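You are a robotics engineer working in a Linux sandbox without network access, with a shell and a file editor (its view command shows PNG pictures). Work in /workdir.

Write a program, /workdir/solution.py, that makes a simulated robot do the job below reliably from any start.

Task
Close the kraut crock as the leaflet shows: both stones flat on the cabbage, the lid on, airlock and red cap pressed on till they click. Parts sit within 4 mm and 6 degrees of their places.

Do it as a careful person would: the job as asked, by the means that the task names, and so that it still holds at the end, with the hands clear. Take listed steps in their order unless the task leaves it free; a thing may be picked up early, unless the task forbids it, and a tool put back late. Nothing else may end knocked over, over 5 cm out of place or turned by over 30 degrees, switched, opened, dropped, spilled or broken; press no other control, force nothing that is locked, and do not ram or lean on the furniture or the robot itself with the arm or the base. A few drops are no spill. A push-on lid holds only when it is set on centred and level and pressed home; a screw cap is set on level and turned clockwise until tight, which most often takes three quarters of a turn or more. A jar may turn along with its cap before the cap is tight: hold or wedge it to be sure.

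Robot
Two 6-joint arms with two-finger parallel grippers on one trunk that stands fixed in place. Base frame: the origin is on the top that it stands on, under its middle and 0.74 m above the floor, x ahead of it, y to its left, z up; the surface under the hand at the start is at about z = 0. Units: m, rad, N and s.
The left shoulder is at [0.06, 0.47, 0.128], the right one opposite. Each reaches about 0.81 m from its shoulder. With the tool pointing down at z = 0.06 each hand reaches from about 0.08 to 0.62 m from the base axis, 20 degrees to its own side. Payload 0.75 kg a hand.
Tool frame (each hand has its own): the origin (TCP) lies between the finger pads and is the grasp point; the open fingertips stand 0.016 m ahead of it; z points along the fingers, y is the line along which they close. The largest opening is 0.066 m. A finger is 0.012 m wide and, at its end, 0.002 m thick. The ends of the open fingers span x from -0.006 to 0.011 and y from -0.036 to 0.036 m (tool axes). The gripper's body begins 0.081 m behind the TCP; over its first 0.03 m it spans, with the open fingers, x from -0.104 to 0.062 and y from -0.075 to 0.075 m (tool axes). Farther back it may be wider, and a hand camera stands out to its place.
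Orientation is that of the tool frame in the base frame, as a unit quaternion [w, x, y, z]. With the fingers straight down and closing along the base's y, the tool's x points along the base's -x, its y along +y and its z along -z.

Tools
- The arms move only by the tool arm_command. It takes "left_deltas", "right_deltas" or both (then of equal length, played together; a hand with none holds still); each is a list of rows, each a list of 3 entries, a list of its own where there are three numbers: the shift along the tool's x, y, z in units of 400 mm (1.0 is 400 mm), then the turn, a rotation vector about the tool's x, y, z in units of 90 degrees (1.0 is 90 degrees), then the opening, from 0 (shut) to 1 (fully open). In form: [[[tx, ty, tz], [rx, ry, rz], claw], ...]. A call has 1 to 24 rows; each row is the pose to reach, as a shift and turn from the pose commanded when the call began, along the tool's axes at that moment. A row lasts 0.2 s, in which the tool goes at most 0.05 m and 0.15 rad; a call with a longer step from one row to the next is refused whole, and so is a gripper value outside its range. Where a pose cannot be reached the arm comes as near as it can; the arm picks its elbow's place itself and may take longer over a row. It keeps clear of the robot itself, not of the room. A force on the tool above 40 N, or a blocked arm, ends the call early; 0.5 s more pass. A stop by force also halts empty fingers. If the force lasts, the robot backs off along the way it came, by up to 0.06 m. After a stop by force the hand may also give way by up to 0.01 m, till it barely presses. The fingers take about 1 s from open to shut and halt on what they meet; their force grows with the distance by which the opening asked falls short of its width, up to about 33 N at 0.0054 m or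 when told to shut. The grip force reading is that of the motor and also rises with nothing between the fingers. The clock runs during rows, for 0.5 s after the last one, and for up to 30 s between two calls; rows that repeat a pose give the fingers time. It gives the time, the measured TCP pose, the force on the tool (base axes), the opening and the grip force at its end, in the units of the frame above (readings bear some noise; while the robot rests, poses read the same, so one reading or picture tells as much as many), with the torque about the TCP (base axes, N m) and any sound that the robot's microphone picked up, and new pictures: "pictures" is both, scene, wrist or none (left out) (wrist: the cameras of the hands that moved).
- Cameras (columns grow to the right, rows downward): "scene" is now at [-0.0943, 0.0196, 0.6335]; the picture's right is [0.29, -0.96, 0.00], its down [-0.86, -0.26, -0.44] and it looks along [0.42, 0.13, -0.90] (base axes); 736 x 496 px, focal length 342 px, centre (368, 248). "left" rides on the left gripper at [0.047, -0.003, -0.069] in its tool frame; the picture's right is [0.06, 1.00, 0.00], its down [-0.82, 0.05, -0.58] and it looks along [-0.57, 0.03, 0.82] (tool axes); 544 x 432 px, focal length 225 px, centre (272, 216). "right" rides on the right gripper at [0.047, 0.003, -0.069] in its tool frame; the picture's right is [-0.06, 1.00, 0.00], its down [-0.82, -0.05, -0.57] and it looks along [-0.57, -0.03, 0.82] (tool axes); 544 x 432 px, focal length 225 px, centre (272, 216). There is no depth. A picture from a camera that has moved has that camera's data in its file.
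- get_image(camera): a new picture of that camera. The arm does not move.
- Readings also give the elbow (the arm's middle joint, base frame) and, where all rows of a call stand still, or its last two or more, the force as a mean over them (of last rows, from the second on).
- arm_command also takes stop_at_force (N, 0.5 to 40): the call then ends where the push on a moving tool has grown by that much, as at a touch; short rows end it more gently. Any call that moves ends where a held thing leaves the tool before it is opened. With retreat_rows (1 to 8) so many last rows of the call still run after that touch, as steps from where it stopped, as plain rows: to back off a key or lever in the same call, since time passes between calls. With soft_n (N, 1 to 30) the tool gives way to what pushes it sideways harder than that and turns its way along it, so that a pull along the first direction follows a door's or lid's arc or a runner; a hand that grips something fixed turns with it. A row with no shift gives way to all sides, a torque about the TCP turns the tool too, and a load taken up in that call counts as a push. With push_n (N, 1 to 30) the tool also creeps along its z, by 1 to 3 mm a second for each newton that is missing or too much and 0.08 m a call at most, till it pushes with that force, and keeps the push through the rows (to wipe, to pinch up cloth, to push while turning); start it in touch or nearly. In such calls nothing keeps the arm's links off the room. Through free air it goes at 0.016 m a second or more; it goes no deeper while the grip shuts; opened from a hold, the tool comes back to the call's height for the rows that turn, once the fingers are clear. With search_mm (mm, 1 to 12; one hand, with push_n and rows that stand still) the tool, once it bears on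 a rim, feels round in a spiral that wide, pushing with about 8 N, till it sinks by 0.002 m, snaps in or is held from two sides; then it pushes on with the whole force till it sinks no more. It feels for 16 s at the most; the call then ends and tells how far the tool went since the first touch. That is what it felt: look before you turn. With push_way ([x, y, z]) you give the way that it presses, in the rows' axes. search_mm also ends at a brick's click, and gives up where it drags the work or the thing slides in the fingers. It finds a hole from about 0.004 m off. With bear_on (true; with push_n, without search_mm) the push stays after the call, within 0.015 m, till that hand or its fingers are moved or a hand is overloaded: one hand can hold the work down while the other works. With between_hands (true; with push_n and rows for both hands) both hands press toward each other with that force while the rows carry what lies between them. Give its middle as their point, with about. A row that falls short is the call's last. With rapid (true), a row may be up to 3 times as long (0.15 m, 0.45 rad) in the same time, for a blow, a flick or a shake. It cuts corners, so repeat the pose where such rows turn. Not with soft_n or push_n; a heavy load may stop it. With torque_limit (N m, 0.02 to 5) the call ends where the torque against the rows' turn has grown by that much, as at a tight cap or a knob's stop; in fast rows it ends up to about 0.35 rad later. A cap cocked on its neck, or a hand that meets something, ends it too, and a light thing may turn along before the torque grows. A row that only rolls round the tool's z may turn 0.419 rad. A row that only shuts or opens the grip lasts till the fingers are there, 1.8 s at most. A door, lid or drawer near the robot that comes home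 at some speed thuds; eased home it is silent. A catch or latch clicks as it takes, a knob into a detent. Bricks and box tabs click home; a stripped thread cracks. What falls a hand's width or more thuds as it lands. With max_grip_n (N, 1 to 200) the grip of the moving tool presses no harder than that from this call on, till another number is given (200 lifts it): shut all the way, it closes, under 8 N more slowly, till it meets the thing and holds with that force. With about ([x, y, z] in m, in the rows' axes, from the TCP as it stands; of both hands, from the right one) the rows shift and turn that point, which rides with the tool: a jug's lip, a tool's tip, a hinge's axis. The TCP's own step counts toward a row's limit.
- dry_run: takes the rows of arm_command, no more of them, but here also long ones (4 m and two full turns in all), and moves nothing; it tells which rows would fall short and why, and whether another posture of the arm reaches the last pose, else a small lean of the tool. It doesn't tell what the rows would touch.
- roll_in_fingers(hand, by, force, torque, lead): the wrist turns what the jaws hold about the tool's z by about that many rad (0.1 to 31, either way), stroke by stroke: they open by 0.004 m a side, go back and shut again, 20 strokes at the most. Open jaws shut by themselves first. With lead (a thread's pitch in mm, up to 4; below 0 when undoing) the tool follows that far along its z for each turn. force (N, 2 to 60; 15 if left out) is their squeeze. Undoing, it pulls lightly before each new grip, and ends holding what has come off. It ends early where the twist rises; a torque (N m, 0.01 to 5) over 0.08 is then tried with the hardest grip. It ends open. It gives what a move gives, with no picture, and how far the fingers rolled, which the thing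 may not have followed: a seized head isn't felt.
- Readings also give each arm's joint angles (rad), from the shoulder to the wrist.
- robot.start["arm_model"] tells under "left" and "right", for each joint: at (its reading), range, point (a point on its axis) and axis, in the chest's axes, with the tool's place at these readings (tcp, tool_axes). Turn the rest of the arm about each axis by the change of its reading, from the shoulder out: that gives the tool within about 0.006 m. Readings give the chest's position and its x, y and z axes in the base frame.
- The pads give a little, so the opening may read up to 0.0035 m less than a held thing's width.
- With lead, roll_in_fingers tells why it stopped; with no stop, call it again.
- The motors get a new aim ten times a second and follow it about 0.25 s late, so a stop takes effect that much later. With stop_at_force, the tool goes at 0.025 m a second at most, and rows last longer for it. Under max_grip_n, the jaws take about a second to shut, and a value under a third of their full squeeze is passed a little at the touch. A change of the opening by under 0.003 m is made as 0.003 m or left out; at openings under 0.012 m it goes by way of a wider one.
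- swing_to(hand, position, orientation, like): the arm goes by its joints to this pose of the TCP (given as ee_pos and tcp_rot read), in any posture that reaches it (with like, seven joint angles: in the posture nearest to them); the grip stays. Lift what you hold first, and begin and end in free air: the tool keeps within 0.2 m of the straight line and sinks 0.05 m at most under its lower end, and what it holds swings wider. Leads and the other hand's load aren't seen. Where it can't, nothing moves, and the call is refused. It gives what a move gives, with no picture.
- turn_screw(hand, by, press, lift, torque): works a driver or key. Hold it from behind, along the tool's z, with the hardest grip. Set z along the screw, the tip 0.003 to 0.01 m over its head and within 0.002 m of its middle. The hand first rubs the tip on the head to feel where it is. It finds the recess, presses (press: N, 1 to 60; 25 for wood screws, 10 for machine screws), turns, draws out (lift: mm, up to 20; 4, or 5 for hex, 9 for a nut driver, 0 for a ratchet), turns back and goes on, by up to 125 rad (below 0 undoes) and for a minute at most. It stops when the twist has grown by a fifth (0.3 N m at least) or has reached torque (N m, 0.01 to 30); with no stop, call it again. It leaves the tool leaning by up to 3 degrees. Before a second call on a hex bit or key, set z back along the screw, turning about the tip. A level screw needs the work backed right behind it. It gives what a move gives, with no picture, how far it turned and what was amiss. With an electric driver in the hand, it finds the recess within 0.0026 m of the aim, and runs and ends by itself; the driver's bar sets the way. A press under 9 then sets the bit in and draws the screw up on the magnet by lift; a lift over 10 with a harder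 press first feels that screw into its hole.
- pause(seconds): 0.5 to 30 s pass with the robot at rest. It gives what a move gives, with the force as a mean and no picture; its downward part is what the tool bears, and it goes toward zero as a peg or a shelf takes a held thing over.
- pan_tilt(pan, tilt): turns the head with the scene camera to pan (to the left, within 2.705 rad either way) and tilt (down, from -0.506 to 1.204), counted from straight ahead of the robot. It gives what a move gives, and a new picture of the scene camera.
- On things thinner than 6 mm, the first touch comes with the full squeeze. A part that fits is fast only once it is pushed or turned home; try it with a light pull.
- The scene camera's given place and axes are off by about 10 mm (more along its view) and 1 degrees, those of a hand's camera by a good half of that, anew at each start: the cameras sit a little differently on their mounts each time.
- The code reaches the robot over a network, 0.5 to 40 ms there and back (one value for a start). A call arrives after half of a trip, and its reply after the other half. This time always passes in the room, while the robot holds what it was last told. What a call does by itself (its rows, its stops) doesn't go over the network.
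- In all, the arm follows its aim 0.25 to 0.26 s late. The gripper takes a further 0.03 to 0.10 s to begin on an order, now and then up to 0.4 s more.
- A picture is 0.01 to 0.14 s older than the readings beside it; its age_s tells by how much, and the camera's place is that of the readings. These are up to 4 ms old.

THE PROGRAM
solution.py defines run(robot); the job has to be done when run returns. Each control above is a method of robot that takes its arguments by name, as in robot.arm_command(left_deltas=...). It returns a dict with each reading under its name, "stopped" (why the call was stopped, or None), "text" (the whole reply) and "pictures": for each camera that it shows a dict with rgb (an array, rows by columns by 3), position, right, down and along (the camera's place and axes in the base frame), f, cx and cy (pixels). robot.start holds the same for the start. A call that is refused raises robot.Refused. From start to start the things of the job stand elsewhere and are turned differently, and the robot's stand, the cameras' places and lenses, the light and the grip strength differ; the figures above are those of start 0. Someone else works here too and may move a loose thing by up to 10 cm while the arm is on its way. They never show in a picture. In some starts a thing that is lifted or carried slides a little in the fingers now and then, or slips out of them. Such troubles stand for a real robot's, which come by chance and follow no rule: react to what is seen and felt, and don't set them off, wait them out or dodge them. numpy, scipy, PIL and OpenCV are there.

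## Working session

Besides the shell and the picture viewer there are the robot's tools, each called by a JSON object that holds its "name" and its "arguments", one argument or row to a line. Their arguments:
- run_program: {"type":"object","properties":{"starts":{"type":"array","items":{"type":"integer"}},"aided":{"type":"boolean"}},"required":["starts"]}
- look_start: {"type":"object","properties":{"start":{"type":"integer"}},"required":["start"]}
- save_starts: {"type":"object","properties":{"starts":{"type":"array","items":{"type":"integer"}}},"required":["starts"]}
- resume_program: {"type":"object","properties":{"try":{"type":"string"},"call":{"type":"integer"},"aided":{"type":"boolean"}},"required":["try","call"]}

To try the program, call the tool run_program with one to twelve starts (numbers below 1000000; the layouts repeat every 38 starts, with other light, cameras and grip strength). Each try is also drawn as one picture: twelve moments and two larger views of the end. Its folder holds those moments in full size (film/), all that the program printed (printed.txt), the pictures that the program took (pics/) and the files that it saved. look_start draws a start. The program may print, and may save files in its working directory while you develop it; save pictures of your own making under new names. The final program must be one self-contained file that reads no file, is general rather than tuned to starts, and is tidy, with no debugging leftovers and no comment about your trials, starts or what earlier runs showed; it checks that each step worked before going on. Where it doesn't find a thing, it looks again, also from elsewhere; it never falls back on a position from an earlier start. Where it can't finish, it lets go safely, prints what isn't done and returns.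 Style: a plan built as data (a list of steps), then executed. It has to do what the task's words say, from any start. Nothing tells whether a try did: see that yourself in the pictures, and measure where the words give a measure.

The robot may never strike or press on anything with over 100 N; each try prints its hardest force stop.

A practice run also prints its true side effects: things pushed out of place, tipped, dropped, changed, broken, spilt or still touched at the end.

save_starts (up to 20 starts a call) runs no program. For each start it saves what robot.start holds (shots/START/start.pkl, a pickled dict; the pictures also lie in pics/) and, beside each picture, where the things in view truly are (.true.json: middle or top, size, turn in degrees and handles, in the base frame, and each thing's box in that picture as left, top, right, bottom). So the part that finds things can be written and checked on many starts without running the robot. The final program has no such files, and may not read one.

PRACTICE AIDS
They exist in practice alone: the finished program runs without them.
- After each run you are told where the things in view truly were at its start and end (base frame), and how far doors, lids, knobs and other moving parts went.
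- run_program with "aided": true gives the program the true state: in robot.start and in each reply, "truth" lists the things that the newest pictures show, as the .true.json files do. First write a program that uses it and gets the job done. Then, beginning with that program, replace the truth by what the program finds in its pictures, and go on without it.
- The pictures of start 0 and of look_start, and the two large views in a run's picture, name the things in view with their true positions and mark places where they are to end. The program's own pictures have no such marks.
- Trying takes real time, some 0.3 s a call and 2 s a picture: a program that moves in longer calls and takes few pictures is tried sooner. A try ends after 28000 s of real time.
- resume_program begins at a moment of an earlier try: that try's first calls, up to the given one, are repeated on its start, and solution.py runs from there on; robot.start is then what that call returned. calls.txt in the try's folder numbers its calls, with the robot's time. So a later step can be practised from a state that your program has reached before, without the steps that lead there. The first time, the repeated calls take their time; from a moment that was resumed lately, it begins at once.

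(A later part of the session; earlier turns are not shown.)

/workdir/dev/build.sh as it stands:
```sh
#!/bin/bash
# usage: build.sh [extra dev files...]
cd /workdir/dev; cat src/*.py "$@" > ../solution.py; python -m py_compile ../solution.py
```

```bash
cd /workdir/dev; cat src/g_kinds.py src/h_world.py src/i_plan.py
```

```text
# ---------------------------------------------------------------- the things on the table

class Looks(NamedTuple):
    """How a thing is told from the table, seen from above."""
    lines: list  # corners in millimetres, anticlockwise round what has more of the tint
    level: float  # the height of these lines
    tint: tuple  # weights of red over green, green over blue, and brightness
    glossy: bool = False  # either side of a line may have more of the tint


class Handling(NamedTuple):
    """How a thing is held."""
    grips: np.ndarray  # frames of the tool in that of the thing
    awkward: np.ndarray  # a cost for each grip
    blind: np.ndarray  # a further cost where it gives the hand's camera a poor view of the seat
    width: float  # the opening that a good grip reads
    gape: float  # the opening before the grip
    let_go: float  # the opening after it
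    weight: float
    hold: float = 26  # the push that the grip passes on without sliding


class Kind(NamedTuple):
    shape: object
    looks: Looks  # None for what stands up facing the robot and is found by its edges
    yaws: range = range(1)  # the turns that look different, in degrees
    rest: np.ndarray = np.eye(4)  # how it lies on its spot of the table
    handling: Handling = None
    hollow: Turned = None  # the edges that it shows only when it is upside down


def arc(radius, start=0, end=360):
    return spin(2, np.linspace(start, end, 33) * DEG)[:, :2, 0] * radius


def grips_from_above(point, turns, pitches):
    """The fingertips at this point (mm), for each turn about the vertical and each lean of the hand."""
    turn, pitch = np.array(list(itertools.product(turns, pitches))).T * DEG
    frames = pose(spin(2, turn) @ spin(1, -pitch) @ DOWN, np.multiply(point, MM))
    return frames @ pose(None, np.array([-2.5, 0, -9]) * MM), 3 * pitch ** 2, 0 * pitch


def grips_from_beside(heights, turns, pitches):
    """The tool across the thing's z, its camera toward the foot or away; the first height is the one to seat it by."""
    choices = np.array(list(itertools.product(heights, turns, pitches, (0, 180))))
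    height, turn, pitch, roll = (choices * [MM, DEG, DEG, DEG]).T
    frames = pose(spin(2, turn) @ np.array([-EZ, EX, -EY]).T @ spin(1, pitch), np.outer(height, EZ))
    awkward = 6 * turn ** 2 + 3 * pitch ** 2 + (height != height[0])
    blind = np.where((roll == 0) & (pitch > 0) & (height == height[0]), 10 * (pitch - 30 * DEG) ** 2, np.inf)
    return frames @ pose(spin(2, roll)) @ pose(None, np.array([-2, 0, -4]) * MM), awkward, blind


WEIGHT_STONE = Kind(
    STONE, Looks([[*arc(67.7, 2, 178), (67.7, 2)]], 14 * MM, (-8, 0, 1)), range(0, 360, 10),
    handling=Handling(*grips_from_above((0, 30, 25), (0, 180), range(-30, 31, 10)), 13.7 * MM, 36 * MM, 22 * MM, 2.7))
KINDS = {
    'crock': Kind(CROCK, Looks([arc(79), arc(71)], 124 * MM, (4, 3, 1), glossy=True)),
    'leaflet': Kind(LEAFLET, None, range(-130, -49, 5),
                    rest=pose(spin(0, 60 * DEG)) @ pose(None, np.array([0, 152.5, -2]) * MM)),
    'lid': Kind(
        LID, Looks([arc(79)], 12 * MM, (5, 3, 1), glossy=True),
        handling=Handling(*grips_from_above((0, 0, 31), range(0, 360, 20), range(-20, 41, 10)),
                          39.6 * MM, 60 * MM, 60 * MM, 4)),
    'stone 1': WEIGHT_STONE,
    'stone 2': WEIGHT_STONE,
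    'cap': Kind(
        CAP, Looks([arc(20)], 10 * MM, (2, -0.5, 0)),
        handling=Handling(*grips_from_above((0, 0, 10.5), range(0, 360, 20), range(-10, 41, 10)),
                          37.4 * MM, 52 * MM, 60 * MM, 0.05, hold=15), hollow=CAP_HOLLOW),
    'airlock': Kind(
        AIRLOCK, Looks([[(-38, -5), (-16, -5), (-16, -17), (39, -17), (39, 17), (-16, 17), (-16, 5), (-38, 5),
                         (-38, -5)]], 16 * MM, (-3, -1, 0)), range(0, 360, 15),
        rest=pose(np.array([EY, EZ, EX]).T, np.array([-38, 0, 16]) * MM),
        handling=Handling(*grips_from_beside((52, 33, 67), range(-20, 21, 10), range(-25, 36, 10)),
                          30.4 * MM, 43 * MM, 60 * MM, 0.2)),
    'block': Kind(BLOCK, Looks([[(-35, -30), (35, -30), (35, 30), (-35, 30), (-35, -30)]], 28 * MM, (0, 0, 3)),
                  range(0, 180, 10)),
}


# ---------------------------------------------------------------- finding a thing anywhere on the table

MAP_CELL = 3 * MM
MAP = np.stack(np.meshgrid(np.arange(-0.2, 0.76, MAP_CELL), np.arange(-0.75, 0.75, MAP_CELL), 0), -1)[:, :, 0]


def stencil(lines, yaw, power):
    """A small map of the lines' inward directions, as complex numbers raised to this power."""
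    lines = [np.pad(line, ((0, 0), (0, 1))) * MM @ spin(2, yaw).T for line in lines]
    points, ways = joined([stroke(a, b, int(norm(b - a) / MM) + 1) for line in lines for a, b in zip(line, line[1:])])
    cells = np.round(points / MAP_CELL).astype(int)
    half = abs(cells).max()
    out = np.zeros((2 * half + 1, 2 * half + 1), np.complex64)
    np.add.at(out, (cells[:, 1] + half, cells[:, 0] + half), (1j * ways[:, 0] - ways[:, 1]) ** power / len(points))
    return out


def spots_by_tint(sight, view, kind, taken, count=4):
    """(score, frame) of the spots where the picture, laid on the table, best shows the looks of this kind."""
    looks = kind.looks
    pixels = sight.pixels(apply(view, MAP + EZ * looks.level))
    red, green, blue = cv2.split(np.log(sample(sight.smooth, pixels) + 8))
    tints = np.dstack([red - green, green - blue, (red + green + blue) / 3]) * np.float32(looks.tint)
    along_y, along_x = np.gradient(cv2.GaussianBlur(tints, (0, 0), 0.9), axis=(0, 1))
    power = 2 if looks.glossy else 1
    slope = ((along_x + 1j * along_y) ** power).sum(2)
    slope *= sight.shows(pixels) * (1 - sample(np.float32(taken), pixels)) / np.hypot(abs(slope), 0.1 ** power)
    scores = []
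    for yaw in kind.yaws:
        pattern = stencil(looks.lines, yaw * DEG, power)
        scores.append(sum(cv2.filter2D(part(slope), -1, part(pattern), borderType=cv2.BORDER_CONSTANT)
                          for part in (np.real, np.imag)))
    best, turn = np.max(scores, 0), np.argmax(scores, 0)
    for _ in range(count):
        row, column = np.unravel_index(best.argmax(), best.shape)
        yield best[row, column], pose(spin(2, kind.yaws[turn[row, column]] * DEG), MAP[row, column]) @ kind.rest
        cv2.circle(best, (int(column), int(row)), max(8, len(pattern) // 10), 0, -1)


def spots_by_edges(sight, view, shape, frames, count=4):
    """(score, frame) for those of the frames in which the edges of a shape best lie on those of the picture."""
    points, ways = shape.edges(inv(view @ frames[0])[:3, 3], 0.05)
    scores = []
    for some in np.array_split(view @ frames, 1 + len(frames) // 4000):
        pixels, ahead = (sight.pixels(apply(some, each)) for each in (points, points + MM * ways))
        scores.extend(sight.on_edges(pixels, (ahead - pixels)[..., ::-1] * [1, -1], 3).mean(1))
    scores, corners = np.array(scores), apply(frames, points[::len(points) // 5])
    for _ in range(count):
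        best = scores.argmax()
        yield scores[best], frames[best]
        scores[abs(corners - corners[best]).max((1, 2)) < 0.15 * np.ptp(points)] = 0


def facing_frames(kind):
    """Frames all over the table in which a thing of this kind faces the robot."""
    places = MAP[::5, ::5].reshape(-1, 1, 3)
    yaws = np.arctan2(places[..., 1], places[..., 0]) + np.array(kind.yaws) * DEG
    return pose(spin(2, yaws), places).reshape(-1, 4, 4) @ kind.rest


def tumbled_frames(middle, shift, tilt, count=15000):
    """Random frames, turned any way about the vertical, with these standard deviations (mm, degrees)."""
    random = np.random.default_rng(0)
    twists = random.normal(size=(count, 6)) * sigmas(shift, tilt) * random.uniform(0.1, 1.4, (count, 1))
    turns = Rotation.from_rotvec(twists[:, 3:]).as_matrix() @ spin(2, random.uniform(0, 2 * np.pi, count))
    return pose(turns, middle + twists[:, :3])


# ---------------------------------------------------------------- keeping track of the things

GOOD_FIT, GOOD_FIND, SURPRISING = 0.52, 1.3, 22
CLEARLY = 0.05  # by how much an unexpected fit has to be better than the expected one


def sliding(name, shift, turn):
    """The spread of a thing that slides and turns on a level surface."""
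    return sigmas((shift, shift, 0), (0, 0, turn if len(KINDS[name].yaws) > 1 else 0))


class World:
    """Where the things are. A thing is lost until it is found, and again when it is not seen where it should be."""

    def __init__(self, rig):
        self.rig, self.belief, self.lost = rig, rig.belief, set(KINDS)
        self.handled = set()  # parts that have been lifted, and so may lie anywhere

    def knows(self, name):
        return name in self.belief.parent and not self.lost.intersection(self.belief.line(name))

    def held_by(self, hand):
        return next((name for name in KINDS if self.belief.parent.get(name) == hand.name), None)

    def marker(self, name):
        """What is seen of a thing: of the closed crock, its lid."""
        return 'lid' if self.belief.parent.get('lid') == name and 'lid' not in self.lost else name

    def screens(self, sight, but):
        return [(kind.shape, self.belief.where(name, sight.camera))
                for name, kind in KINDS.items() if name != but and self.knows(name)]

    def match_near(self, sight, name, screens):
        """The best fit round the expected place; a part in the looking hand may have swung between the pads."""
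        pair, shape = (name, sight.camera), KINDS[name].shape
        guess, spread = self.belief.where(*pair), self.belief.spread(*pair)
        match = fit(sight, shape, guess, 2 * spread + np.diag(sigmas(3, 2) ** 2), screens)
        if match.quality < GOOD_FIT or self.belief.surprise(*pair, match) > SURPRISING:
            near = fit(sight, shape, guess, spread, screens)
            match = near if near.quality > match.quality - CLEARLY else match
        if self.belief.parent[name] == sight.hand is not None and match.quality < 1 - 2 * CLEARLY:
            pads = backed(self.belief.where(sight.hand, sight.camera), -9 * MM)
            swings = pads @ pose(spin(1, np.array([-40, -20, 20, 40]) * DEG)) @ inv(pads) @ guess
            swung = max((fit(sight, shape, frame, np.diag(sigmas(3, 5) ** 2), screens) for frame in swings),
                        key=lambda each: each.quality)
            if swung.quality > match.quality + CLEARLY and swung.share > 0.8 * match.share:
                return swung
        return match

    def observe(self, sight, name):
        """Learn from a thing near its expected place: True if it is there, False if not, None if it is hidden."""
        pair, screens = (name, sight.camera), self.screens(sight, name)
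        guess = self.belief.where(*pair)
        expected = Outline(sight, KINDS[name].shape, guess, screens)
        if len(expected.points) < 16 or expected.share < 0.15:
            return None
        match = self.match_near(sight, name, screens)
        if match.quality > GOOD_FIT + 0.08 and match.share > 0.3 and self.belief.surprise(*pair, match) > SURPRISING:
            base = self.belief.line(name)[0]
            if base in KINDS:
                self.belief.loosen(base, sliding(base, 6, 6))
                self.belief.loosen(name, sigmas(1, 1) * (base != name))
            elif self.belief.parent[name] == sight.hand:
                self.belief.loosen(name, sigmas(4, 5 + norm(twist_between(guess, match.frame)[3:]) / DEG))
        if match.quality < GOOD_FIT or self.belief.surprise(*pair, match) > 2 * SURPRISING:
            return False if expected.share > 0.5 else None
        self.belief.learn(*pair, match)
        return True

    def best_match(self, sight, name, spots, tilt=2):
        """(merit, match, frame) for the best of these (score, frame) pairs."""
        kind, view, screens = KINDS[name], self.belief.where(None, sight.camera), self.screens(sight, name)
        outside = hull(kind.shape)
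        turn = both_ways(view[:3, :3]) @ sliding(name, 0, 8)
        best = 0, None, None
        for score, frame in spots:
            guess = view @ frame
            if any(shape.distance(apply(inv(other) @ guess, outside.mean(0))) < 5 * MM for shape, other in screens):
                continue
            ray = np.r_[guess[:3, 3] * 0.02 + unit(guess[:3, 3]) * 0.004, 0, 0, 0]
            spread = np.diag(sigmas(2 + 50 * outside[:, 0].max(), tilt) ** 2) + np.outer(ray, ray) + np.outer(turn, turn)
            match = fit(sight, kind.shape, guess, spread, screens)
            merit = score / max(match.share, 0.6) ** 0.5 + match.quality * min(1, 2 * match.share)
            if match.quality > GOOD_FIT and merit > best[0]:
                best = merit, match, frame
        return best

    def detect(self, sight, name):
        """Look for a lost thing all over the table."""
        marker, view = self.marker(name), self.belief.where(None, sight.camera)
        kind, lift = KINDS[marker], np.eye(4) if marker == name else self.belief.where(marker, name)
        taken = sight.silhouettes([apply(frame, hull(shape)) for shape, frame in self.screens(sight, name)])
        if kind.looks:
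            spots = spots_by_tint(sight, view @ pose(None, EZ * lift[2, 3]), kind, taken)
        else:
            spots = spots_by_edges(sight, view, kind.shape, facing_frames(kind))
        merit, match, frame = self.best_match(sight, marker, [(score, spot @ lift) for score, spot in spots])
        if merit < GOOD_FIND:
            return
        if name not in self.belief.parent or self.belief.line(name) != [name] \
                or self.belief.surprise(marker, sight.camera, match) > SURPRISING:
            self.belief.put(name, None, frame @ inv(lift))
            self.belief.loosen(name, sliding(name, 60, 30))
        if self.belief.surprise(marker, sight.camera, match) < 2 * SURPRISING:
            self.belief.learn(marker, sight.camera, match)
            self.lost.discard(name)

    def detect_at_crock(self, sight, step):
        """Look for a lost part about its seat and on top of the crock, however it lies."""
        name, kind, support, view = step.part, KINDS[step.part], step.onto, self.belief.where(None, sight.camera)
        seat = apply(self.belief.where(support), EZ * step.height)
        top = apply(self.belief.where('crock'), EZ * (0.125 if support == 'crock' else 0.135))
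        spots = [spot for frames in (tumbled_frames(seat, 12, 12), tumbled_frames(top, (50, 50, 3), 6) @ kind.rest)
                 for spot in spots_by_edges(sight, view, kind.shape, frames)]
        merit, match, _ = self.best_match(sight, name, spots, tilt=8)
        if merit > GOOD_FIND and match.quality > GOOD_FIT + 0.1:
            self.belief.put(name, support, self.belief.where(sight.camera, support) @ match.frame, sigmas(10, 15))
            self.belief.learn(name, sight.camera, match)
            self.lost.discard(name)

    def review(self, sight):
        """Check the things on the table against a picture, and look for those that are lost."""
        for name in KINDS:
            if self.knows(name) and self.belief.parent[name] is None:
                if self.observe(sight, self.marker(name)) is False:
                    self.lost.add(name)
        for name in KINDS:
            if name in self.lost:
                self.detect(sight, name)
        for step in PLAN:
            if step.part in self.lost & self.handled and self.knows(step.onto) and sight.hand:
                self.detect_at_crock(sight, step)


# ---------------------------------------------------------------- choosing grips and ways

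LOWEST = np.array([-2.5, -1.6, 0.45, -2.0, 0.25, -2.88])
HIGHEST = np.array([2.5, 1.15, 2.85, 2.0, 2.12, 2.88])
EASE = np.array([0.1, 0.1, 0.25, 0.3, 0.12, 0.12])
ROOM = 0.015  # the gap over which the cost of passing near something fades
RELAY_COST, LIFT = 3.0, 0.04
SHOULDER_STRENGTH = 8.8  # N m


def strain(joints):
    """The cost of a posture; infinite where it is out of reach."""
    margin = np.nan_to_num(np.minimum(joints - LOWEST, HIGHEST - joints), nan=-1)
    return np.where(margin.min(-1) < 0, np.inf, 2.5 * np.exp(-abs(margin) / EASE).sum(-1))


def rod_distance(points, start, end):
    share = np.clip((points - start) @ (end - start) / norm(end - start) ** 2, 0, 1)
    return np.linalg.norm(points - start - share[..., None] * (end - start), axis=-1)


class Planner:
    """Postures and ways for one hand that keep clear of everything but the part that it handles."""

    def __init__(self, world, hand, part=None, other_at_home=True):
        self.hand, self.arm, belief = hand, hand.arm, world.belief
        self.bodies = [(kind.shape, inv(belief.where(name))) for name, kind in KINDS.items()
                       if name in belief.parent and part not in belief.line(name)]
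        self.bodies += [(ARM_FOOT, inv(each.arm.foot)) for each in world.rig.hands]
        other = next(each for each in world.rig.hands if each is not hand)
        frames = other.arm.frames(other.home if other_at_home else other.posture)
        shoulder, _, elbow, wrist, _, _, tool = (frame[:3, 3] for frame in frames)
        self.rods = [(0 * EZ, 1.4 * MAST_TOP, 0.04), (shoulder, elbow, 0.08), (elbow, wrist, 0.06),
                     (wrist, (wrist + tool) / 2, 0.12)]
        self.zones = [(ARM_FOOT_ZONE, inv(self.arm.foot)), (MAST_FOOT_ZONE, np.eye(4))]
        self.errors = hand.posture - hand.joints
        held = world.held_by(hand)
        self.cargo = apply(belief.where(held, hand.name), hull(KINDS[held].shape)) if held else np.zeros((0, 3))

    def gaps(self, points, radii):
        """The least gap between these balls and each obstacle; the table comes first."""
        distances = [points[..., 2], 0.78 - abs(points[..., 1])]
        distances += [shape.distance(apply(frame, points)) for shape, frame in self.bodies]
        distances += [rod_distance(points, start, end) - radius for start, end, radius in self.rods]
        return np.stack([(distance - radii).min(-1) for distance in distances], -1)

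    def arm_gaps(self, joints, opening, cargo=np.zeros((0, 3))):
        """The gaps of the arm and its cargo; last come those to the zones, as the robot itself reckons them."""
        outer = slice(-len(UPPER_ARM_BALLS))
        true, read = self.arm.balls(np.array([joints, joints - self.errors]), opening)[..., outer, :]
        gaps = self.gaps(np.concatenate([true, apply(self.arm.tool(joints), cargo)], -2),
                         np.r_[BALL_RADII[outer], np.full(len(cargo), 2 * MM)])
        zones = [(shape.distance(apply(frame, read)) - BALL_RADII[outer]).min(-1) for shape, frame in self.zones]
        return np.concatenate([gaps, np.stack(zones, -1)], -1)

    def costs(self, tools, opening, rise, load=0.0):
        """The cost of working with the tool at each of these frames, coming from behind or from above."""
        stages = [tools, backed(tools, 0.035), backed(tools, 0.07), shifted(tools, EZ * rise)]
        joints = self.arm.solve(np.stack(stages, -3))
        costs = strain(joints - self.errors).max(-1) + np.where(np.ptp(joints, axis=-2).max(-1) < 1, 0, np.inf)
        fine = np.isfinite(costs)
        joints = joints[fine]
        gaps = self.arm_gaps(joints, opening).min(-2)
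        spare = SHOULDER_STRENGTH - self.arm.burden(joints, load).max(-1)
        nearness = np.exp(-gaps / ROOM)
        crowding = 4 * nearness[:, 1:-2].sum(-1) + 20 * (nearness[:, -2:] ** 2).sum(-1)
        dislike = sum(2 * np.exp(-((joints[:, 0] - posture) ** 2).sum(-1) / 0.15) for posture in self.hand.shunned)
        barred = (gaps[:, :-2].min(-1) < 0) | (gaps.min(-1) < -10 * MM) | (spare < 0)
        costs[fine] += np.where(barred, np.inf, crowding + dislike + 3 * np.exp(-2 * spare))
        return costs

    def raised(self, joints, height, pull=0.0):
        """A posture like this one with the tool at least so high, and nearer to the shoulder by pull."""
        tool = self.arm.tool(joints)
        wrist = tool[:3, 3] - HAND_LINK * tool[:3, 2] - self.arm.shoulder
        lift = max(0, height - tool[2, 3])
        reach = np.sqrt(max(max(0.56, norm(wrist)) ** 2 - (wrist[2] + lift) ** 2, 0.04))
        inward = max(norm(wrist[:2]) - reach, 0) + min(pull, max(norm(wrist[:2]) - 0.2, 0))
        goal = shifted(tool, EZ * lift - heading(bearing(wrist)) * inward)
        for share in np.r_[1 / np.arange(6, 0, -1), 1]:
            joints = joints + self.arm.correction(joints, share * twist_between(self.arm.tool(joints), goal), 0.02)
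        return np.clip(joints, LOWEST + self.errors - 0.03, HIGHEST + self.errors + 0.03)

    def way_to(self, goal):
        """The corners, in joint angles, of the freest short way to this posture."""
        if np.isnan(goal).any():
            raise Blocked(f'the {self.hand.name} hand does not reach that far')
        start, ways, costs = self.hand.posture, [], []
        heights = (0, 0.1, 0.16, 0.22, 0.28, 0.34)
        for pull in (0, 0.1):
            outs, ins = ([self.raised(end, height, pull) for height in heights] for end in (start, goal))
            ways += [[start, out, into, goal] for out, into in itertools.product(outs, ins)]
        opening = max(self.hand.opening, self.hand.asked)
        allowed = np.minimum(self.arm_gaps(np.array([start, goal]), opening, self.cargo).min(0) - 2 * MM, 8 * MM)
        for way in ways:
            path = np.vstack([np.linspace(a, b, 2 + int(norm(b - a) / 0.05)) for a, b in zip(way, way[1:])])
            gaps = self.arm_gaps(path, opening, self.cargo)
            steps = np.linalg.norm(np.gradient(path, axis=0) * [1, 1, 1, 0.3, 0.5, 0.2], axis=1)
            cost = steps @ (1 + 30 * np.exp(-np.maximum(gaps, 0) / (1.5 * ROOM)).sum(1))
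            costs.append(cost if (gaps > allowed).all() else np.inf)
        if np.isinf(min(costs)):
            raise Blocked(f'there is no free way for the {self.hand.name} hand')
        return ways[np.argmin(costs)][1:]

    def way_up(self):
        """The short lift that takes the hand and its cargo best clear of what lies next to them."""
        lifts = EZ * LIFT + np.vstack([0 * EX, spin(2, np.arange(0, 360, 30) * DEG)[..., 0] * 0.4 * LIFT])
        joints = np.nan_to_num(self.arm.solve(shifted(self.hand.tool, lifts * 0.2)))
        gaps = self.arm_gaps(joints, self.hand.opening, self.cargo)[:, 1:].min(1)
        return lifts[np.minimum(gaps, 12 * MM).argmax()]

    def free_spots(self, name):
        """Frames in which a part could be laid on the table, well clear of the other things."""
        kind = KINDS[name]
        places = np.array(list(itertools.product(np.arange(0.12, 0.43, 0.05), np.arange(-0.35, 0.36, 0.05), [0])))
        frames = pose(spin(2, np.arange(0, 360, 30) * DEG), places[:, None]) @ kind.rest
        gaps = self.gaps(apply(frames, hull(kind.shape)), 0)[..., 1:].min(-1)
        best = np.argsort(0.2 * abs(places[:, 1]) - np.minimum(np.median(gaps, 1), 0.07))[:12]
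        return frames[best][gaps[best] > 0.02]


class Routes:
    """The cheapest ways of getting a part to each of some seats: straight there, or laid down once on the way."""

    def __init__(self, world, name, seats, rise):
        handling, belief = KINDS[name].handling, world.belief
        planners = [Planner(world, hand, name) for hand in world.rig.hands]
        grips = [handling.grips] * 2
        awkward, blind = np.tile(handling.awkward, 2), np.tile(handling.blind, 2)
        holder = [planner for planner in planners if world.held_by(planner.hand) == name]
        if holder:
            grips.append(belief.where(holder[0].hand.name, name)[None])
            alike = np.linalg.norm(handling.grips - grips[-1], axis=(1, 2)).argmin()
            planners, awkward, blind = planners + holder, np.r_[awkward, 0], np.r_[blind, blind[alike]]

        def table(frames, opening, height):
            return np.hstack([planner.costs(frames[:, None] @ some, opening, height, handling.weight)
                              for planner, some in zip(planners, grips)]) + awkward / 2

        take = table(belief.where(name)[None], handling.let_go if belief.parent[name] else handling.gape, LIFT)[0]
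        if holder:
            take = np.r_[np.full(len(take) - 1, np.inf), 0]
        put = table(seats, handling.let_go, rise) + blind
        self.choices = [(planner.hand, grip) for planner, some in zip(planners, grips) for grip in some]
        self.costs, self.first, self.stops = (take + put).min(1), (take + put).argmin(1), [None] * len(seats)
        if self.costs.min() < put.min() + RELAY_COST:
            return
        spots = planners[-1].free_spots(name)
        for spot, lay in zip(spots, table(spots, handling.gape, LIFT)):
            costs = (take + lay).min() + RELAY_COST + (lay + put).min(1)
            for seat in np.flatnonzero(costs < self.costs):
                self.costs[seat], self.first[seat], self.stops[seat] = costs[seat], (take + lay).argmin(), spot
```

```bash
cd /workdir/dev; cat src/j_job.py
```

```text
# ---------------------------------------------------------------- the job

SEATING_FORCES, CLICKING_FORCES, TOP_FORCES = (1, 3), (3, 6, 9, 12, 15, 18, 22, 26), (4, 9, 14, 19, 24, 28, 32)
SIDE_TOLERANCE, LEVEL_TOLERANCE, UNPRESSED = 3.5 * MM, 4.5 * MM, 9 * MM
MISS_WEIGHTS = np.array([1, 1, 0.6, 0.04, 0.04, 0.04])
LOOKOUTS = [(x, side * y, 0.24) for side in (1, -1) for x, y in ((0.3, 0.55), (0.45, 0.25), (0.25, 0.2), (0.05, 0.2))]
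ATTEMPTS = 8
HALF_TURN = pose(spin(2, np.pi))
MEETINGS = np.array([pose(spin(0, side * slope * DEG) @ spin(2, roll * DEG), (x, 0, z))
                     for side in (1, -1) for slope in (70, 90, 110) for roll in range(0, 360, 30)
                     for x in (0.2, 0.3, 0.4) for z in (0.22, 0.3, 0.38)])


class Job:
    def __init__(self, robot):
        self.rig = Rig(robot)
        self.world, self.belief = World(self.rig), self.rig.belief
        self.done, self.busy = [], None

    # Moving about

    def travel(self, hand, posture):
        *corners, _ = Planner(self.world, hand, self.world.held_by(hand), other_at_home=False).way_to(posture)
        errors = hand.posture - hand.joints
        hand.follow([*(corners - errors), hand.joints_for(hand.arm.tool(posture), posture - errors)])

    def park(self, hand):
        if not hand.at_home:
            self.travel(hand, hand.home)

    def use(self, hand, tool):
        """Make room for a hand that is about to work with its tool at this frame."""
        self.busy = hand, hand.arm.solve(tool)
        for other in self.rig.hands:
            if other is not hand:
                self.park(other)
        return hand

    def reach_over(self, point, part=None):
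        """The empty hand, and the frame of its tool, that best put the shut fingertips on this point."""
        tools, awkward, _ = grips_from_above(np.divide(point, MM), range(0, 360, 15), range(0, 41, 10))
        tools = backed(tools, 7 * MM)
        hands = [hand for hand in self.rig.hands if not self.world.held_by(hand)]
        costs = np.array([Planner(self.world, hand, part).costs(tools, 0, 0.02) + awkward for hand in hands])
        if np.isinf(costs).all():
            raise Blocked('no hand gets there')
        which, best = np.unravel_index(costs.argmin(), costs.shape)
        return self.use(hands[which], tools[best]), tools[best]

    def steer(self, hand, target, look, tolerance, carried=None):
        """Move and look, until the tool, or the part that it carries, stands at target() within tolerance."""
        for _ in range(4):
            hand.move(target() @ self.belief.where(hand.name, carried or hand.name), speed=0.06)
            before = target()
            look()
            if norm((target() - before)[:3, 3]) > 0.025:
                raise Trouble('the goal has moved')
            miss = norm(twist_between(self.belief.where(carried or hand.name), target()) * MISS_WEIGHTS)
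            if tolerance is None or miss < tolerance * MM:
                return
        if miss > 2.5 * tolerance * MM:
            raise Trouble(f'the {hand.name} hand does not get to its place')

    # Looking

    def sights(self):
        """Pictures of the table from more and more places."""
        yield self.rig.scene_sight()
        for hand in self.rig.hands:
            yield self.rig.hand_sight(hand)
        for hand in self.rig.hands:
            self.park(hand)
        for pan in (0.0, 0.6, -0.6):
            yield self.rig.scene_sight(pan)
        over_crock = apply(self.belief.where('crock'), [0.19 * EZ, 0.26 * EZ]) if self.world.knows('crock') else []
        for point in (*over_crock, *LOOKOUTS):
            with contextlib.suppress(Blocked):
                hand, tool = self.reach_over(point)
                hand.asked = FULL_OPENING
                self.travel(hand, hand.arm.solve(tool))
                yield self.rig.hand_sight(hand)

    def survey(self, names):
        for sight in self.sights():
            self.world.review(sight)
            if all(map(self.world.knows, names)):
                return
        raise Trouble('not found: ' + ', '.join(name for name in names if not self.world.knows(name)))

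    def expect(self, sight, names):
        """Learn from these things in a picture; they have to be about where they were."""
        for name in names:
            if self.world.observe(sight, name) is False:
                if self.belief.line(name)[0] not in KINDS:
                    self.belief.loosen(name, sigmas(6, 10))
                    if self.world.observe(sight, name) is not False:
                        continue
                elif name == 'airlock' and name in self.done:
                    continue
                elif KINDS[name] is WEIGHT_STONE or name not in self.done:
                    self.world.lost.add(name)
                raise Trouble(f'the {name} is not seen where it should be')

    # Taking and putting

    def choose(self, step):
        """The hand, its grip, the seat, and the spot on the table where the part is to be laid first, if any."""
        support, rise = self.belief.where(step.onto), step.way[0][1] * MM
        seats = pose(spin(2, np.arange(0, 360, 15) * DEG), EZ * step.height)
        later = 0
        if step.facing in self.done:
            seats = self.opposite(step)[None]
        elif step.facing:
            later = np.minimum(Routes(self.world, step.facing, support @ seats @ HALF_TURN, rise).costs, 50)
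        mine = Routes(self.world, step.part, support @ seats, rise)
        best = np.argmin(mine.costs + later)
        if np.isinf(mine.costs[best]):
            raise Blocked(f'no hand can bring the {step.part} to its seat')
        return *mine.choices[mine.first[best]], seats[best], mine.stops[best]

    def opposite(self, step):
        """The seat in the crock that the other stone leaves free."""
        frame = self.belief.where(step.facing, step.onto)
        return pose(spin(2, bearing(-frame[:3, 0])), (*frame[:2, 3] / 2, step.height))

    def seize(self, hand, name, grip):
        handling = KINDS[name].handling

        def look():
            self.expect(self.rig.hand_sight(hand), [name])

        hand.asked = handling.let_go if self.belief.parent[name] else handling.gape
        self.travel(hand, hand.arm.solve(backed(self.belief.where(name) @ grip, 0.07)))
        look()
        for distance, tolerance in ((0.028, 3), (0, 1.5)):
            self.steer(hand, lambda: backed(self.belief.where(name) @ grip, distance), look, tolerance)
        hand.grip(0)
        if abs(hand.opening - handling.width) > 3 * MM:
            raise Trouble(f'the grip on the {name} missed')
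        self.world.handled.add(name)
        self.belief.attach(name, hand.name)
        self.belief.loosen(name, sigmas(1.5, 2.5))
        hand.load = handling.weight

    def fetch(self, hand, grip, name):
        on_table = self.belief.parent[name] is None
        self.seize(self.use(hand, self.belief.where(name) @ grip), name, grip)
        hand.move(shifted(hand.tool, Planner(self.world, hand, name).way_up() if on_table else EZ * LIFT))
        self.belief.fade(hand.name, 0.5, WANDER)
        self.expect(self.rig.hand_sight(hand), [name])

    def upside_down(self, hand, name):
        """Look whether a held part shows the hand its hollow side."""
        if not KINDS[name].hollow:
            return False
        sight = self.rig.hand_sight(hand)
        self.expect(sight, [name])
        spread = np.diag(sigmas(0.3, 1) ** 2)
        return fit(sight, KINDS[name].hollow, self.belief.where(name, hand.camera), spread).quality > GOOD_FIT + 0.06

    def turn_over(self, giver, name):
        """Let the other hand take a round part from its far side."""
        taker = next(hand for hand in self.rig.hands if hand is not giver)
        handling, held = KINDS[name].handling, self.belief.where(giver.name, name)
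        flip = pose(spin(0, np.pi), EZ * KINDS[name].shape.profile[:, 1].max())
        grips = handling.grips[(abs((flip @ handling.grips)[:, :3, 1] @ held[:3, 1]) < 0.2) & (handling.awkward < 0.5)]
        own, taking = Planner(self.world, giver, name), Planner(self.world, taker, name)
        costs = own.costs(MEETINGS @ held, FULL_OPENING, 0)[:, None] \
            + taking.costs(MEETINGS[:, None] @ flip @ grips, FULL_OPENING, 0)
        meeting, grip = np.unravel_index(costs.argmin(), costs.shape)
        self.travel(self.use(giver, MEETINGS[meeting] @ held), giver.arm.solve(MEETINGS[meeting] @ held))
        self.expect(self.rig.hand_sight(giver), [name])
        self.belief.loosen(name, sigmas(7, 4))
        self.seize(taker, name, flip @ grips[grip])
        self.belief.put(name, taker.name, self.belief.where(name, taker.name) @ flip, sigmas(2, 4))
        giver.load = 0
        giver.grip(FULL_OPENING)
        giver.move(backed(giver.tool, 0.07))
        self.park(giver)
        self.expect(self.rig.hand_sight(taker), [name])

    def lay(self, hand, step, seat):
        """Bring the held part down on a seat (a frame in what it goes onto) and let go."""
        name = step.part

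        def above(side, height):
            frame = self.belief.where(step.onto) @ (self.opposite(step) if step.facing in self.done else seat)
            return shifted(frame, (frame[:3, 1] * side + EZ * height) * MM)

        def tool_at(frame):
            return frame @ self.belief.where(hand.name, name)

        self.travel(self.use(hand, tool_at(above(0, 0))), hand.arm.solve(tool_at(above(*step.way[0][:2]))))
        self.watch(hand, step)
        for side, height, tolerance in step.way[1:]:
            self.steer(hand, lambda: above(side, height), lambda: self.watch(hand, step), tolerance, name)
        if not step.clicks:
            hand.move(tool_at(above(0, 0)), speed=0.04)
        for force in CLICKING_FORCES if step.clicks else SEATING_FORCES:
            if force > KINDS[name].handling.hold or not hand.press(tool_at(above(0, 0)), force) or self.rig.clicked:
                break
        self.belief.attach(name, step.onto)
        self.belief.loosen(name, sigmas((1.5, 1.5, 4), 2))
        hand.load = 0
        hand.press(hand.tool, 0)
        hand.grip(KINDS[name].handling.let_go)
        self.belief.fade(hand.name, 0.5, WANDER)
        hand.move(backed(hand.tool, 0.065))

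    def watch(self, hand, step):
        """Look at a part and at its seat."""
        self.belief.loosen(step.part, sigmas(0.3, 0.5))
        self.expect(self.rig.hand_sight(hand), [step.part, *step.landmarks])
        if step.onto and not step.landmarks:
            sight = self.rig.scene_sight()
            self.world.observe(sight, step.part)
            self.expect(sight, [self.world.marker(step.onto)])

    def settle(self, name, support, height, centred=False):
        """A part that was let go rests level at the height of its support."""
        frame = self.belief.where(name, support)
        rest = KINDS[name].rest if support is None else np.eye(4)
        spot = frame @ inv(rest)
        place = EZ * height + (0 if centred else spot[:3, 3] * [1, 1, 0])
        self.belief.put(name, support, pose(spin(2, bearing(spot[:3, 0])), place) @ rest)
        self.belief.loosen(name, sliding(name, 5 if support is None else 0.3 if centred else 1, 2))

    def press_from_above(self, step):
        """Press a part home with the tips of the shut fingers."""
        top = EZ * KINDS[step.part].shape.profile[:, 1].max()
        first = apply(self.belief.where(step.part), top)
        hand, tool = self.reach_over(first, step.part)

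        def above(height):
            return shifted(tool, apply(self.belief.where(step.part), top) - first + EZ * height)

        hand.asked = 0
        self.travel(hand, hand.arm.solve(above(0.035)))
        self.watch(hand, step)
        self.steer(hand, lambda: above(0.006), lambda: self.watch(hand, step), 2)
        hand.move(above(0), speed=0.04)
        for force in TOP_FORCES:
            if not hand.press(above(0), force) or self.rig.clicked:
                break
        hand.press(hand.tool, 0)
        hand.move(above(0.04))

    # One step of the plan

    def seated(self, hand, step):
        """Look whether a part that is not held sits on its seat; one that clicks may still stand a little high."""
        self.watch(hand, step)
        frame = shifted(self.belief.where(step.part, step.onto), -EZ * step.height)
        heights = apply(frame, hull(KINDS[step.part].shape) * [1, 1, 0])[:, 2]
        return norm(frame[:2, 3]) < SIDE_TOLERANCE and abs(heights).max() < LEVEL_TOLERANCE + UNPRESSED * step.clicks

    def inspect(self, step):
        """Have a close look at a part with the hand that is likely to take it."""
        try:
            hand, grip, _, _ = self.choose(step)
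            tool = self.belief.where(step.part) @ grip
        except Blocked:
            hand, tool = self.reach_over(self.belief.where(step.part)[:3, 3] + EZ * 0.13)
        lookout = Planner(self.world, hand).raised(hand.arm.solve(backed(tool, 0.07)), 0.17)
        self.travel(self.use(hand, tool), lookout)
        self.world.review(self.rig.hand_sight(hand))
        if not self.world.knows(step.part):
            raise Trouble(f'the {step.part} is not seen where it should be')
        return hand

    def attempt(self, step):
        """Move the part once. Tells if it now sits on its seat; else it has only been made easier to bring there."""
        name = step.part
        self.survey([each for each in (name, step.onto, step.facing) if each])
        if name not in map(self.world.held_by, self.rig.hands):
            hand = self.inspect(step)
            if self.belief.parent[name] == step.onto and not step.clicks and self.seated(hand, step):
                return True
            self.fetch(*self.choose(step)[:2], name)
        hand, _, seat, stop = self.choose(step)
        if self.upside_down(hand, name):
            self.turn_over(hand, name)
            return False
        if stop is not None:
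            self.lay_aside(hand, name, stop)
            return False
        self.lay(hand, step, seat)
        if step.clicks and self.rig.clicked:
            return True
        if not self.seated(hand, step):
            raise Trouble(f'the {name} does not sit right')
        if step.clicks:
            self.press_from_above(step)
            if not self.rig.clicked:
                raise Trouble(f'the {name} did not click')
        return True

    def lay_aside(self, hand, name, spot):
        self.lay(hand, Step(name, None, 0, TABLE_WAY), spot)
        self.settle(name, None, 0)

    def recover(self):
        """Bring the hands into free air after a step that went wrong."""
        if self.busy and np.isfinite(self.busy[1]).all():
            self.busy[0].shunned.append(self.busy[1])
        for hand in sorted(self.rig.hands, key=lambda each: bool(self.world.held_by(each))):
            name = self.world.held_by(hand)
            if name and hand.opening < KINDS[name].handling.width - 8 * MM:
                self.settle(name, None, 0)
                self.world.lost.add(name)
                name, hand.load = None, 0
            hand.rest()
            if name:
                hand.move(shifted(hand.tool, EZ * 0.03))
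            elif not hand.at_home:
                hand.grip(hand.asked or hand.opening + 10 * MM)
                hand.move(backed(hand.tool, 0.05))

    def carry_out(self, step):
        self.rig.clicked = False
        for hand in self.rig.hands:
            hand.shunned.clear()
        for _ in range(ATTEMPTS):
            self.busy = None
            try:
                seated = self.attempt(step)
            except Trouble as trouble:
                print(f'{step.part}: {trouble}')
                seated = step.clicks and self.rig.clicked and self.belief.parent.get(step.part) == step.onto
                with contextlib.suppress(Trouble):
                    self.recover()
            if seated:
                self.settle(step.part, step.onto, step.height, centred=step.clicks)
                self.done.append(step.part)
                return True
        return False

    def begin(self):
        for hand in self.rig.hands:
            with contextlib.suppress(Trouble):
                known = self.rig.calibrate(hand)
                self.park(hand)
                if not known:
                    self.rig.calibrate(hand)

    def finish(self):
        """Lay down what is still held and draw the hands clear."""
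        for hand in self.rig.hands:
            name = self.world.held_by(hand)
            if name:
                planner = Planner(self.world, hand, name)
                spots = planner.free_spots(name)
                costs = planner.costs(spots @ self.belief.where(hand.name, name), FULL_OPENING, LIFT)
                for spot in spots[np.argsort(costs)[:3]]:
                    with contextlib.suppress(Trouble):
                        if self.world.held_by(hand):
                            self.lay_aside(hand, name, spot)
            with contextlib.suppress(Trouble):
                self.park(hand)


def run(robot):
    job = Job(robot)
    job.begin()
    for step in PLAN:
        if not job.carry_out(step):
            break
    job.finish()
    left = [step.part for step in PLAN if step.part not in job.done]
    print('Not done: ' + ', '.join(left) if left else 'The crock is closed.')
```

```bash
cd /workdir/dev; ./build.sh dbg.py trace.py quiet.py; cat dbg.py trace.py quiet.py summ.py show.sh | head -220
```

```text
# ---- development only
import pickle as _pk
class Logged:
    def __init__(s, robot):
        s._r=robot; s.Refused=robot.Refused; s.start=robot.start; s.log=[]; s.truth={}; s._note('start',{},robot.start)
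    def _note(s,n,k,r):
        for t in r.get('truth') or []: s.truth[t['name']]=t
        s.last=r; r=dict(r)
        r['pictures']={c:{**p,'rgb':cv2.imencode('.png',np.asarray(p['rgb']))[1]} for c,p in (r.get('pictures') or {}).items()}
        _pk.dump((n,k,r),open('log%03d.pkl'%(len(s.log)//60),'ab')); s.log.append(n)
    def __getattr__(s,n):
        def f(**k):
            r=getattr(s._r,n)(**k); s._note(n,k,r)
            odd=[l for l in r.get('text','').split('\n') if l and not l.startswith(('time_s','left_','right_','chest','head pan','stops so far')) and 'joints allow' not in l]
            if (odd and n!='get_image') or r.get('stopped'): print('   #%d'%(len(s.log)-1),n,r.get('stopped'),odd)
            return r
        return f
np.set_printoptions(linewidth=200,suppress=True,precision=1)
U6=np.array([MM]*3+[DEG]*3)
def true_frame(t):
    c=np.array(t['centre']); y=t['yaw']*DEG; n=t['name']
    if n=='weight stone':
        R=rot(EZ*y); return pose(R,c-R@[0,.035,0]-EZ*.017)
    if n=='airlock' and t['tilt']>45:
        a=-heading(y); R=np.array([np.cross(EZ,a),EZ,a]).T; return pose(R,c-a*.038)
    return pose(rot(EZ*y) if n in('drilled block','kraut crock leaflet') else None,[c[0],c[1],t['foot_top_z'][0]])

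# ---- development only: tracing
import time as _time
TRUE={'crock':'kraut crock','lid':'crock lid','airlock':'airlock','cap':'airlock cap','stone 1':'weight stone','stone 2':'weight stone','block':'drilled block','leaflet':'kraut crock leaflet'}
CEN={'crock':(0,0,.0625),'lid':(0,0,.0195),'airlock':(0,0,.038),'cap':(0,0,.007),'stone 1':(0,.035,.017),'stone 2':(0,.035,.017),'block':(0,0,.014),'leaflet':(0,.01,-.024)}
_J=[None]; _M=[None]
def _no(): return len(_J[0].rig.robot.log)-1
def _err(n):
    job=_J[0]; c=apply(job.belief.where(n),CEN[n]); ts=[t for t in job.rig.robot.last.get('truth') or [] if t['name']==TRUE[n]]
    if not ts: return 'at %s'%(c*1e3)
    t=min(ts,key=lambda t:norm(t['centre']-c)); return 'true %s t%d err %s'%((np.array(t['centre'])*1e3).round().astype(int),t['tilt'],(c-t['centre'])*1e3)
def _wrap(cls,name,before=None,after=None):
    f=getattr(cls,name)
    def g(*a,**k):
        x=before(*a,**k) if before else None
        r=f(*a,**k)
        if after: after(x,r,*a,**k)
        return r
    setattr(cls,name,g)
_fit=fit
def fit(sight,shape,guess,spread,screens=()):
    m=_fit(sight,shape,guess,spread,screens); _M[0]=(m,guess); return m
_S=[]
_wrap(Belief,'surprise',after=lambda x,r,*a:_S.append(r))
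def _b_obs(*a,**k): _M[0]=None; _S.clear()
def _a_obs(x,r,w,sight,n,*a,**k):
    if _M[0]: m,g=_M[0]; print('    see #%d'%_no(),sight.camera[:1],n,r,'q%.2f sh%.2f'%(m.quality,m.share),'sur',np.round(_S[:1]+_S[-1:]).astype(int),twist_between(g,m.frame)/U6,_err(n))
_wrap(World,'observe',_b_obs,_a_obs)
_wrap(World,'best_match',after=lambda x,r,w,sight,n,*a,**k:print('    find #%d'%_no(),sight.camera[:1],n,'merit %.2f'%r[0],('q%.2f sh%.2f %s'%(r[1].quality,r[1].share,apply(r[2],CEN[n])*1e3)) if r[1] else ''))
_wrap(Rig,'calibrate',after=lambda x,r,rig,h:print('  calibrate',h.name,'q%.2f'%_M[0][0].quality))
_wrap(Hand,'move',after=lambda x,r,h,T,**k:print('  move #%d'%_no(),h.name[0],T[:3,3]*1e3,'miss',twist_between(T,h.tool)/U6,'F',np.array(h.rig.reply[h.name+'_wrist_force']),'o%.1f'%(h.opening*1e3)))
_wrap(Hand,'press',after=lambda x,r,h,T,f:print('  press #%d'%_no(),f,'miss',twist_between(T,h.tool)/U6,'F',np.array(h.rig.reply[h.name+'_wrist_force']),'o%.1f'%(h.opening*1e3)))
_wrap(Hand,'grip',after=lambda x,r,h,o,**k:print('  grip #%d'%_no(),'%.1f -> %.1f'%(o*1e3,h.opening*1e3),h.rig.reply[h.name+'_grasp_force']))
_wrap(Job,'travel',after=lambda x,r,j,h,q,**k:print('  travel #%d'%_no(),h.name[0],h.tool[:3,3]*1e3,h.joints.round(2).tolist(),'miss',((q-h.posture)*1e3).round()))
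_wrap(Job,'choose',after=lambda x,r,j,st,*a:print(' choose',st.part,r[0].name,'tool z',(j.belief.where(st.part)@r[1])[:3,2].round(2).tolist(),'RELAY %s'%(r[3][:3,3]*1e3) if r[3] is not None else ''))
_wrap(Job,'attempt',before=lambda j,st,**k:print('ATTEMPT',st.part,'#%d'%_no(),'t',j.rig.reply['time_s'],'cpu %.0f'%_time.process_time()))
_wrap(Job,'seated',after=lambda x,r,j,h,st:print('CHECK',st.part,(j.belief.where(st.part,st.onto)[:3,3]-EZ*st.height)*1e3,'tilt %.1f'%(np.arccos(min(1,j.belief.where(st.part,st.onto)[2,2]))/DEG)))
_wrap(Job,'__init__',before=lambda j,r:_J.__setitem__(0,j))
_run0=run
def run(robot): _run0(Logged(robot))
_wrap(Job,'upside_down',after=lambda x,r,j,h,n:n=='cap' and print('  hollow',r,'q%.2f'%_M[0][0].quality))
import builtins as _b, traceback as _tb
def print(*a,**k):
    with open('dev.txt','a') as f: _b.print(*a,**k,file=f)
    if str(a[0]).startswith(('Not done','The crock is')): _b.print(*a)
_run=run
def run(robot):
    try: _run(robot)
    except Exception as e: print(_tb.format_exc()); _b.print('EXC',repr(e)[:150])
import sys,glob,re
for d in sorted(glob.glob(f'/workdir/runs/{sys.argv[1]}_*'),key=lambda d:int(re.findall(r'start(\d+)',d)[0])):
    L=[re.sub(' +',' ',l.rstrip()) for l in open(d+'/dev.txt')]; out=[]; no=0
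    for i,l in enumerate(L):
        m=re.search(r'#(\d+)',l); no=m.group(1) if m else no
        if l.startswith('CHECK'): out.append(re.sub(r'stone ','s',l[6:]).replace(' tilt ','t').replace('[ ','[').replace(' ]',']').replace(' [','['))
        elif 'RELAY' in l and (not out or out[-1]!='RELAY'): out.append('RELAY')
        elif l.startswith(' hollow'): out.append('h'+l.split('q')[1])
        elif 'would meet' in l: out.append('SELF#'+no)
        elif 'heard' in l: out.append(re.search(r'heard: ([^\']*)',l).group(1)+('@'+L[i+1].split()[2] if L[i+1].startswith(' press') else '#'+no))
        elif l.startswith(' #') and "None ['stops so" not in l: out.append('\n     '+l[:110])
        elif l and l[0]!=' ' and not l.startswith('ATTEMPT'): out.append(('\n     #%s '%no+l[:90]+'\n    ') if 'is closed' not in l else 'OK')
    print(d.split('/')[-1],re.sub(r'\n *\n','\n',' '.join(out)))
#!/bin/bash
# show.sh RUN from to : trace lines between call numbers
awk -v a=$2 -v b=$3 '{ if (match($0,/#[0-9]+/)) n=substr($0,RSTART+1,RLENGTH-1)+0; if (n>=a && n<=b) print }' /workdir/runs/$1/dev.txt | sed 's/  */ /g; s/\[ /[/g; s/ \]/]/g' | cut -c1-170
```

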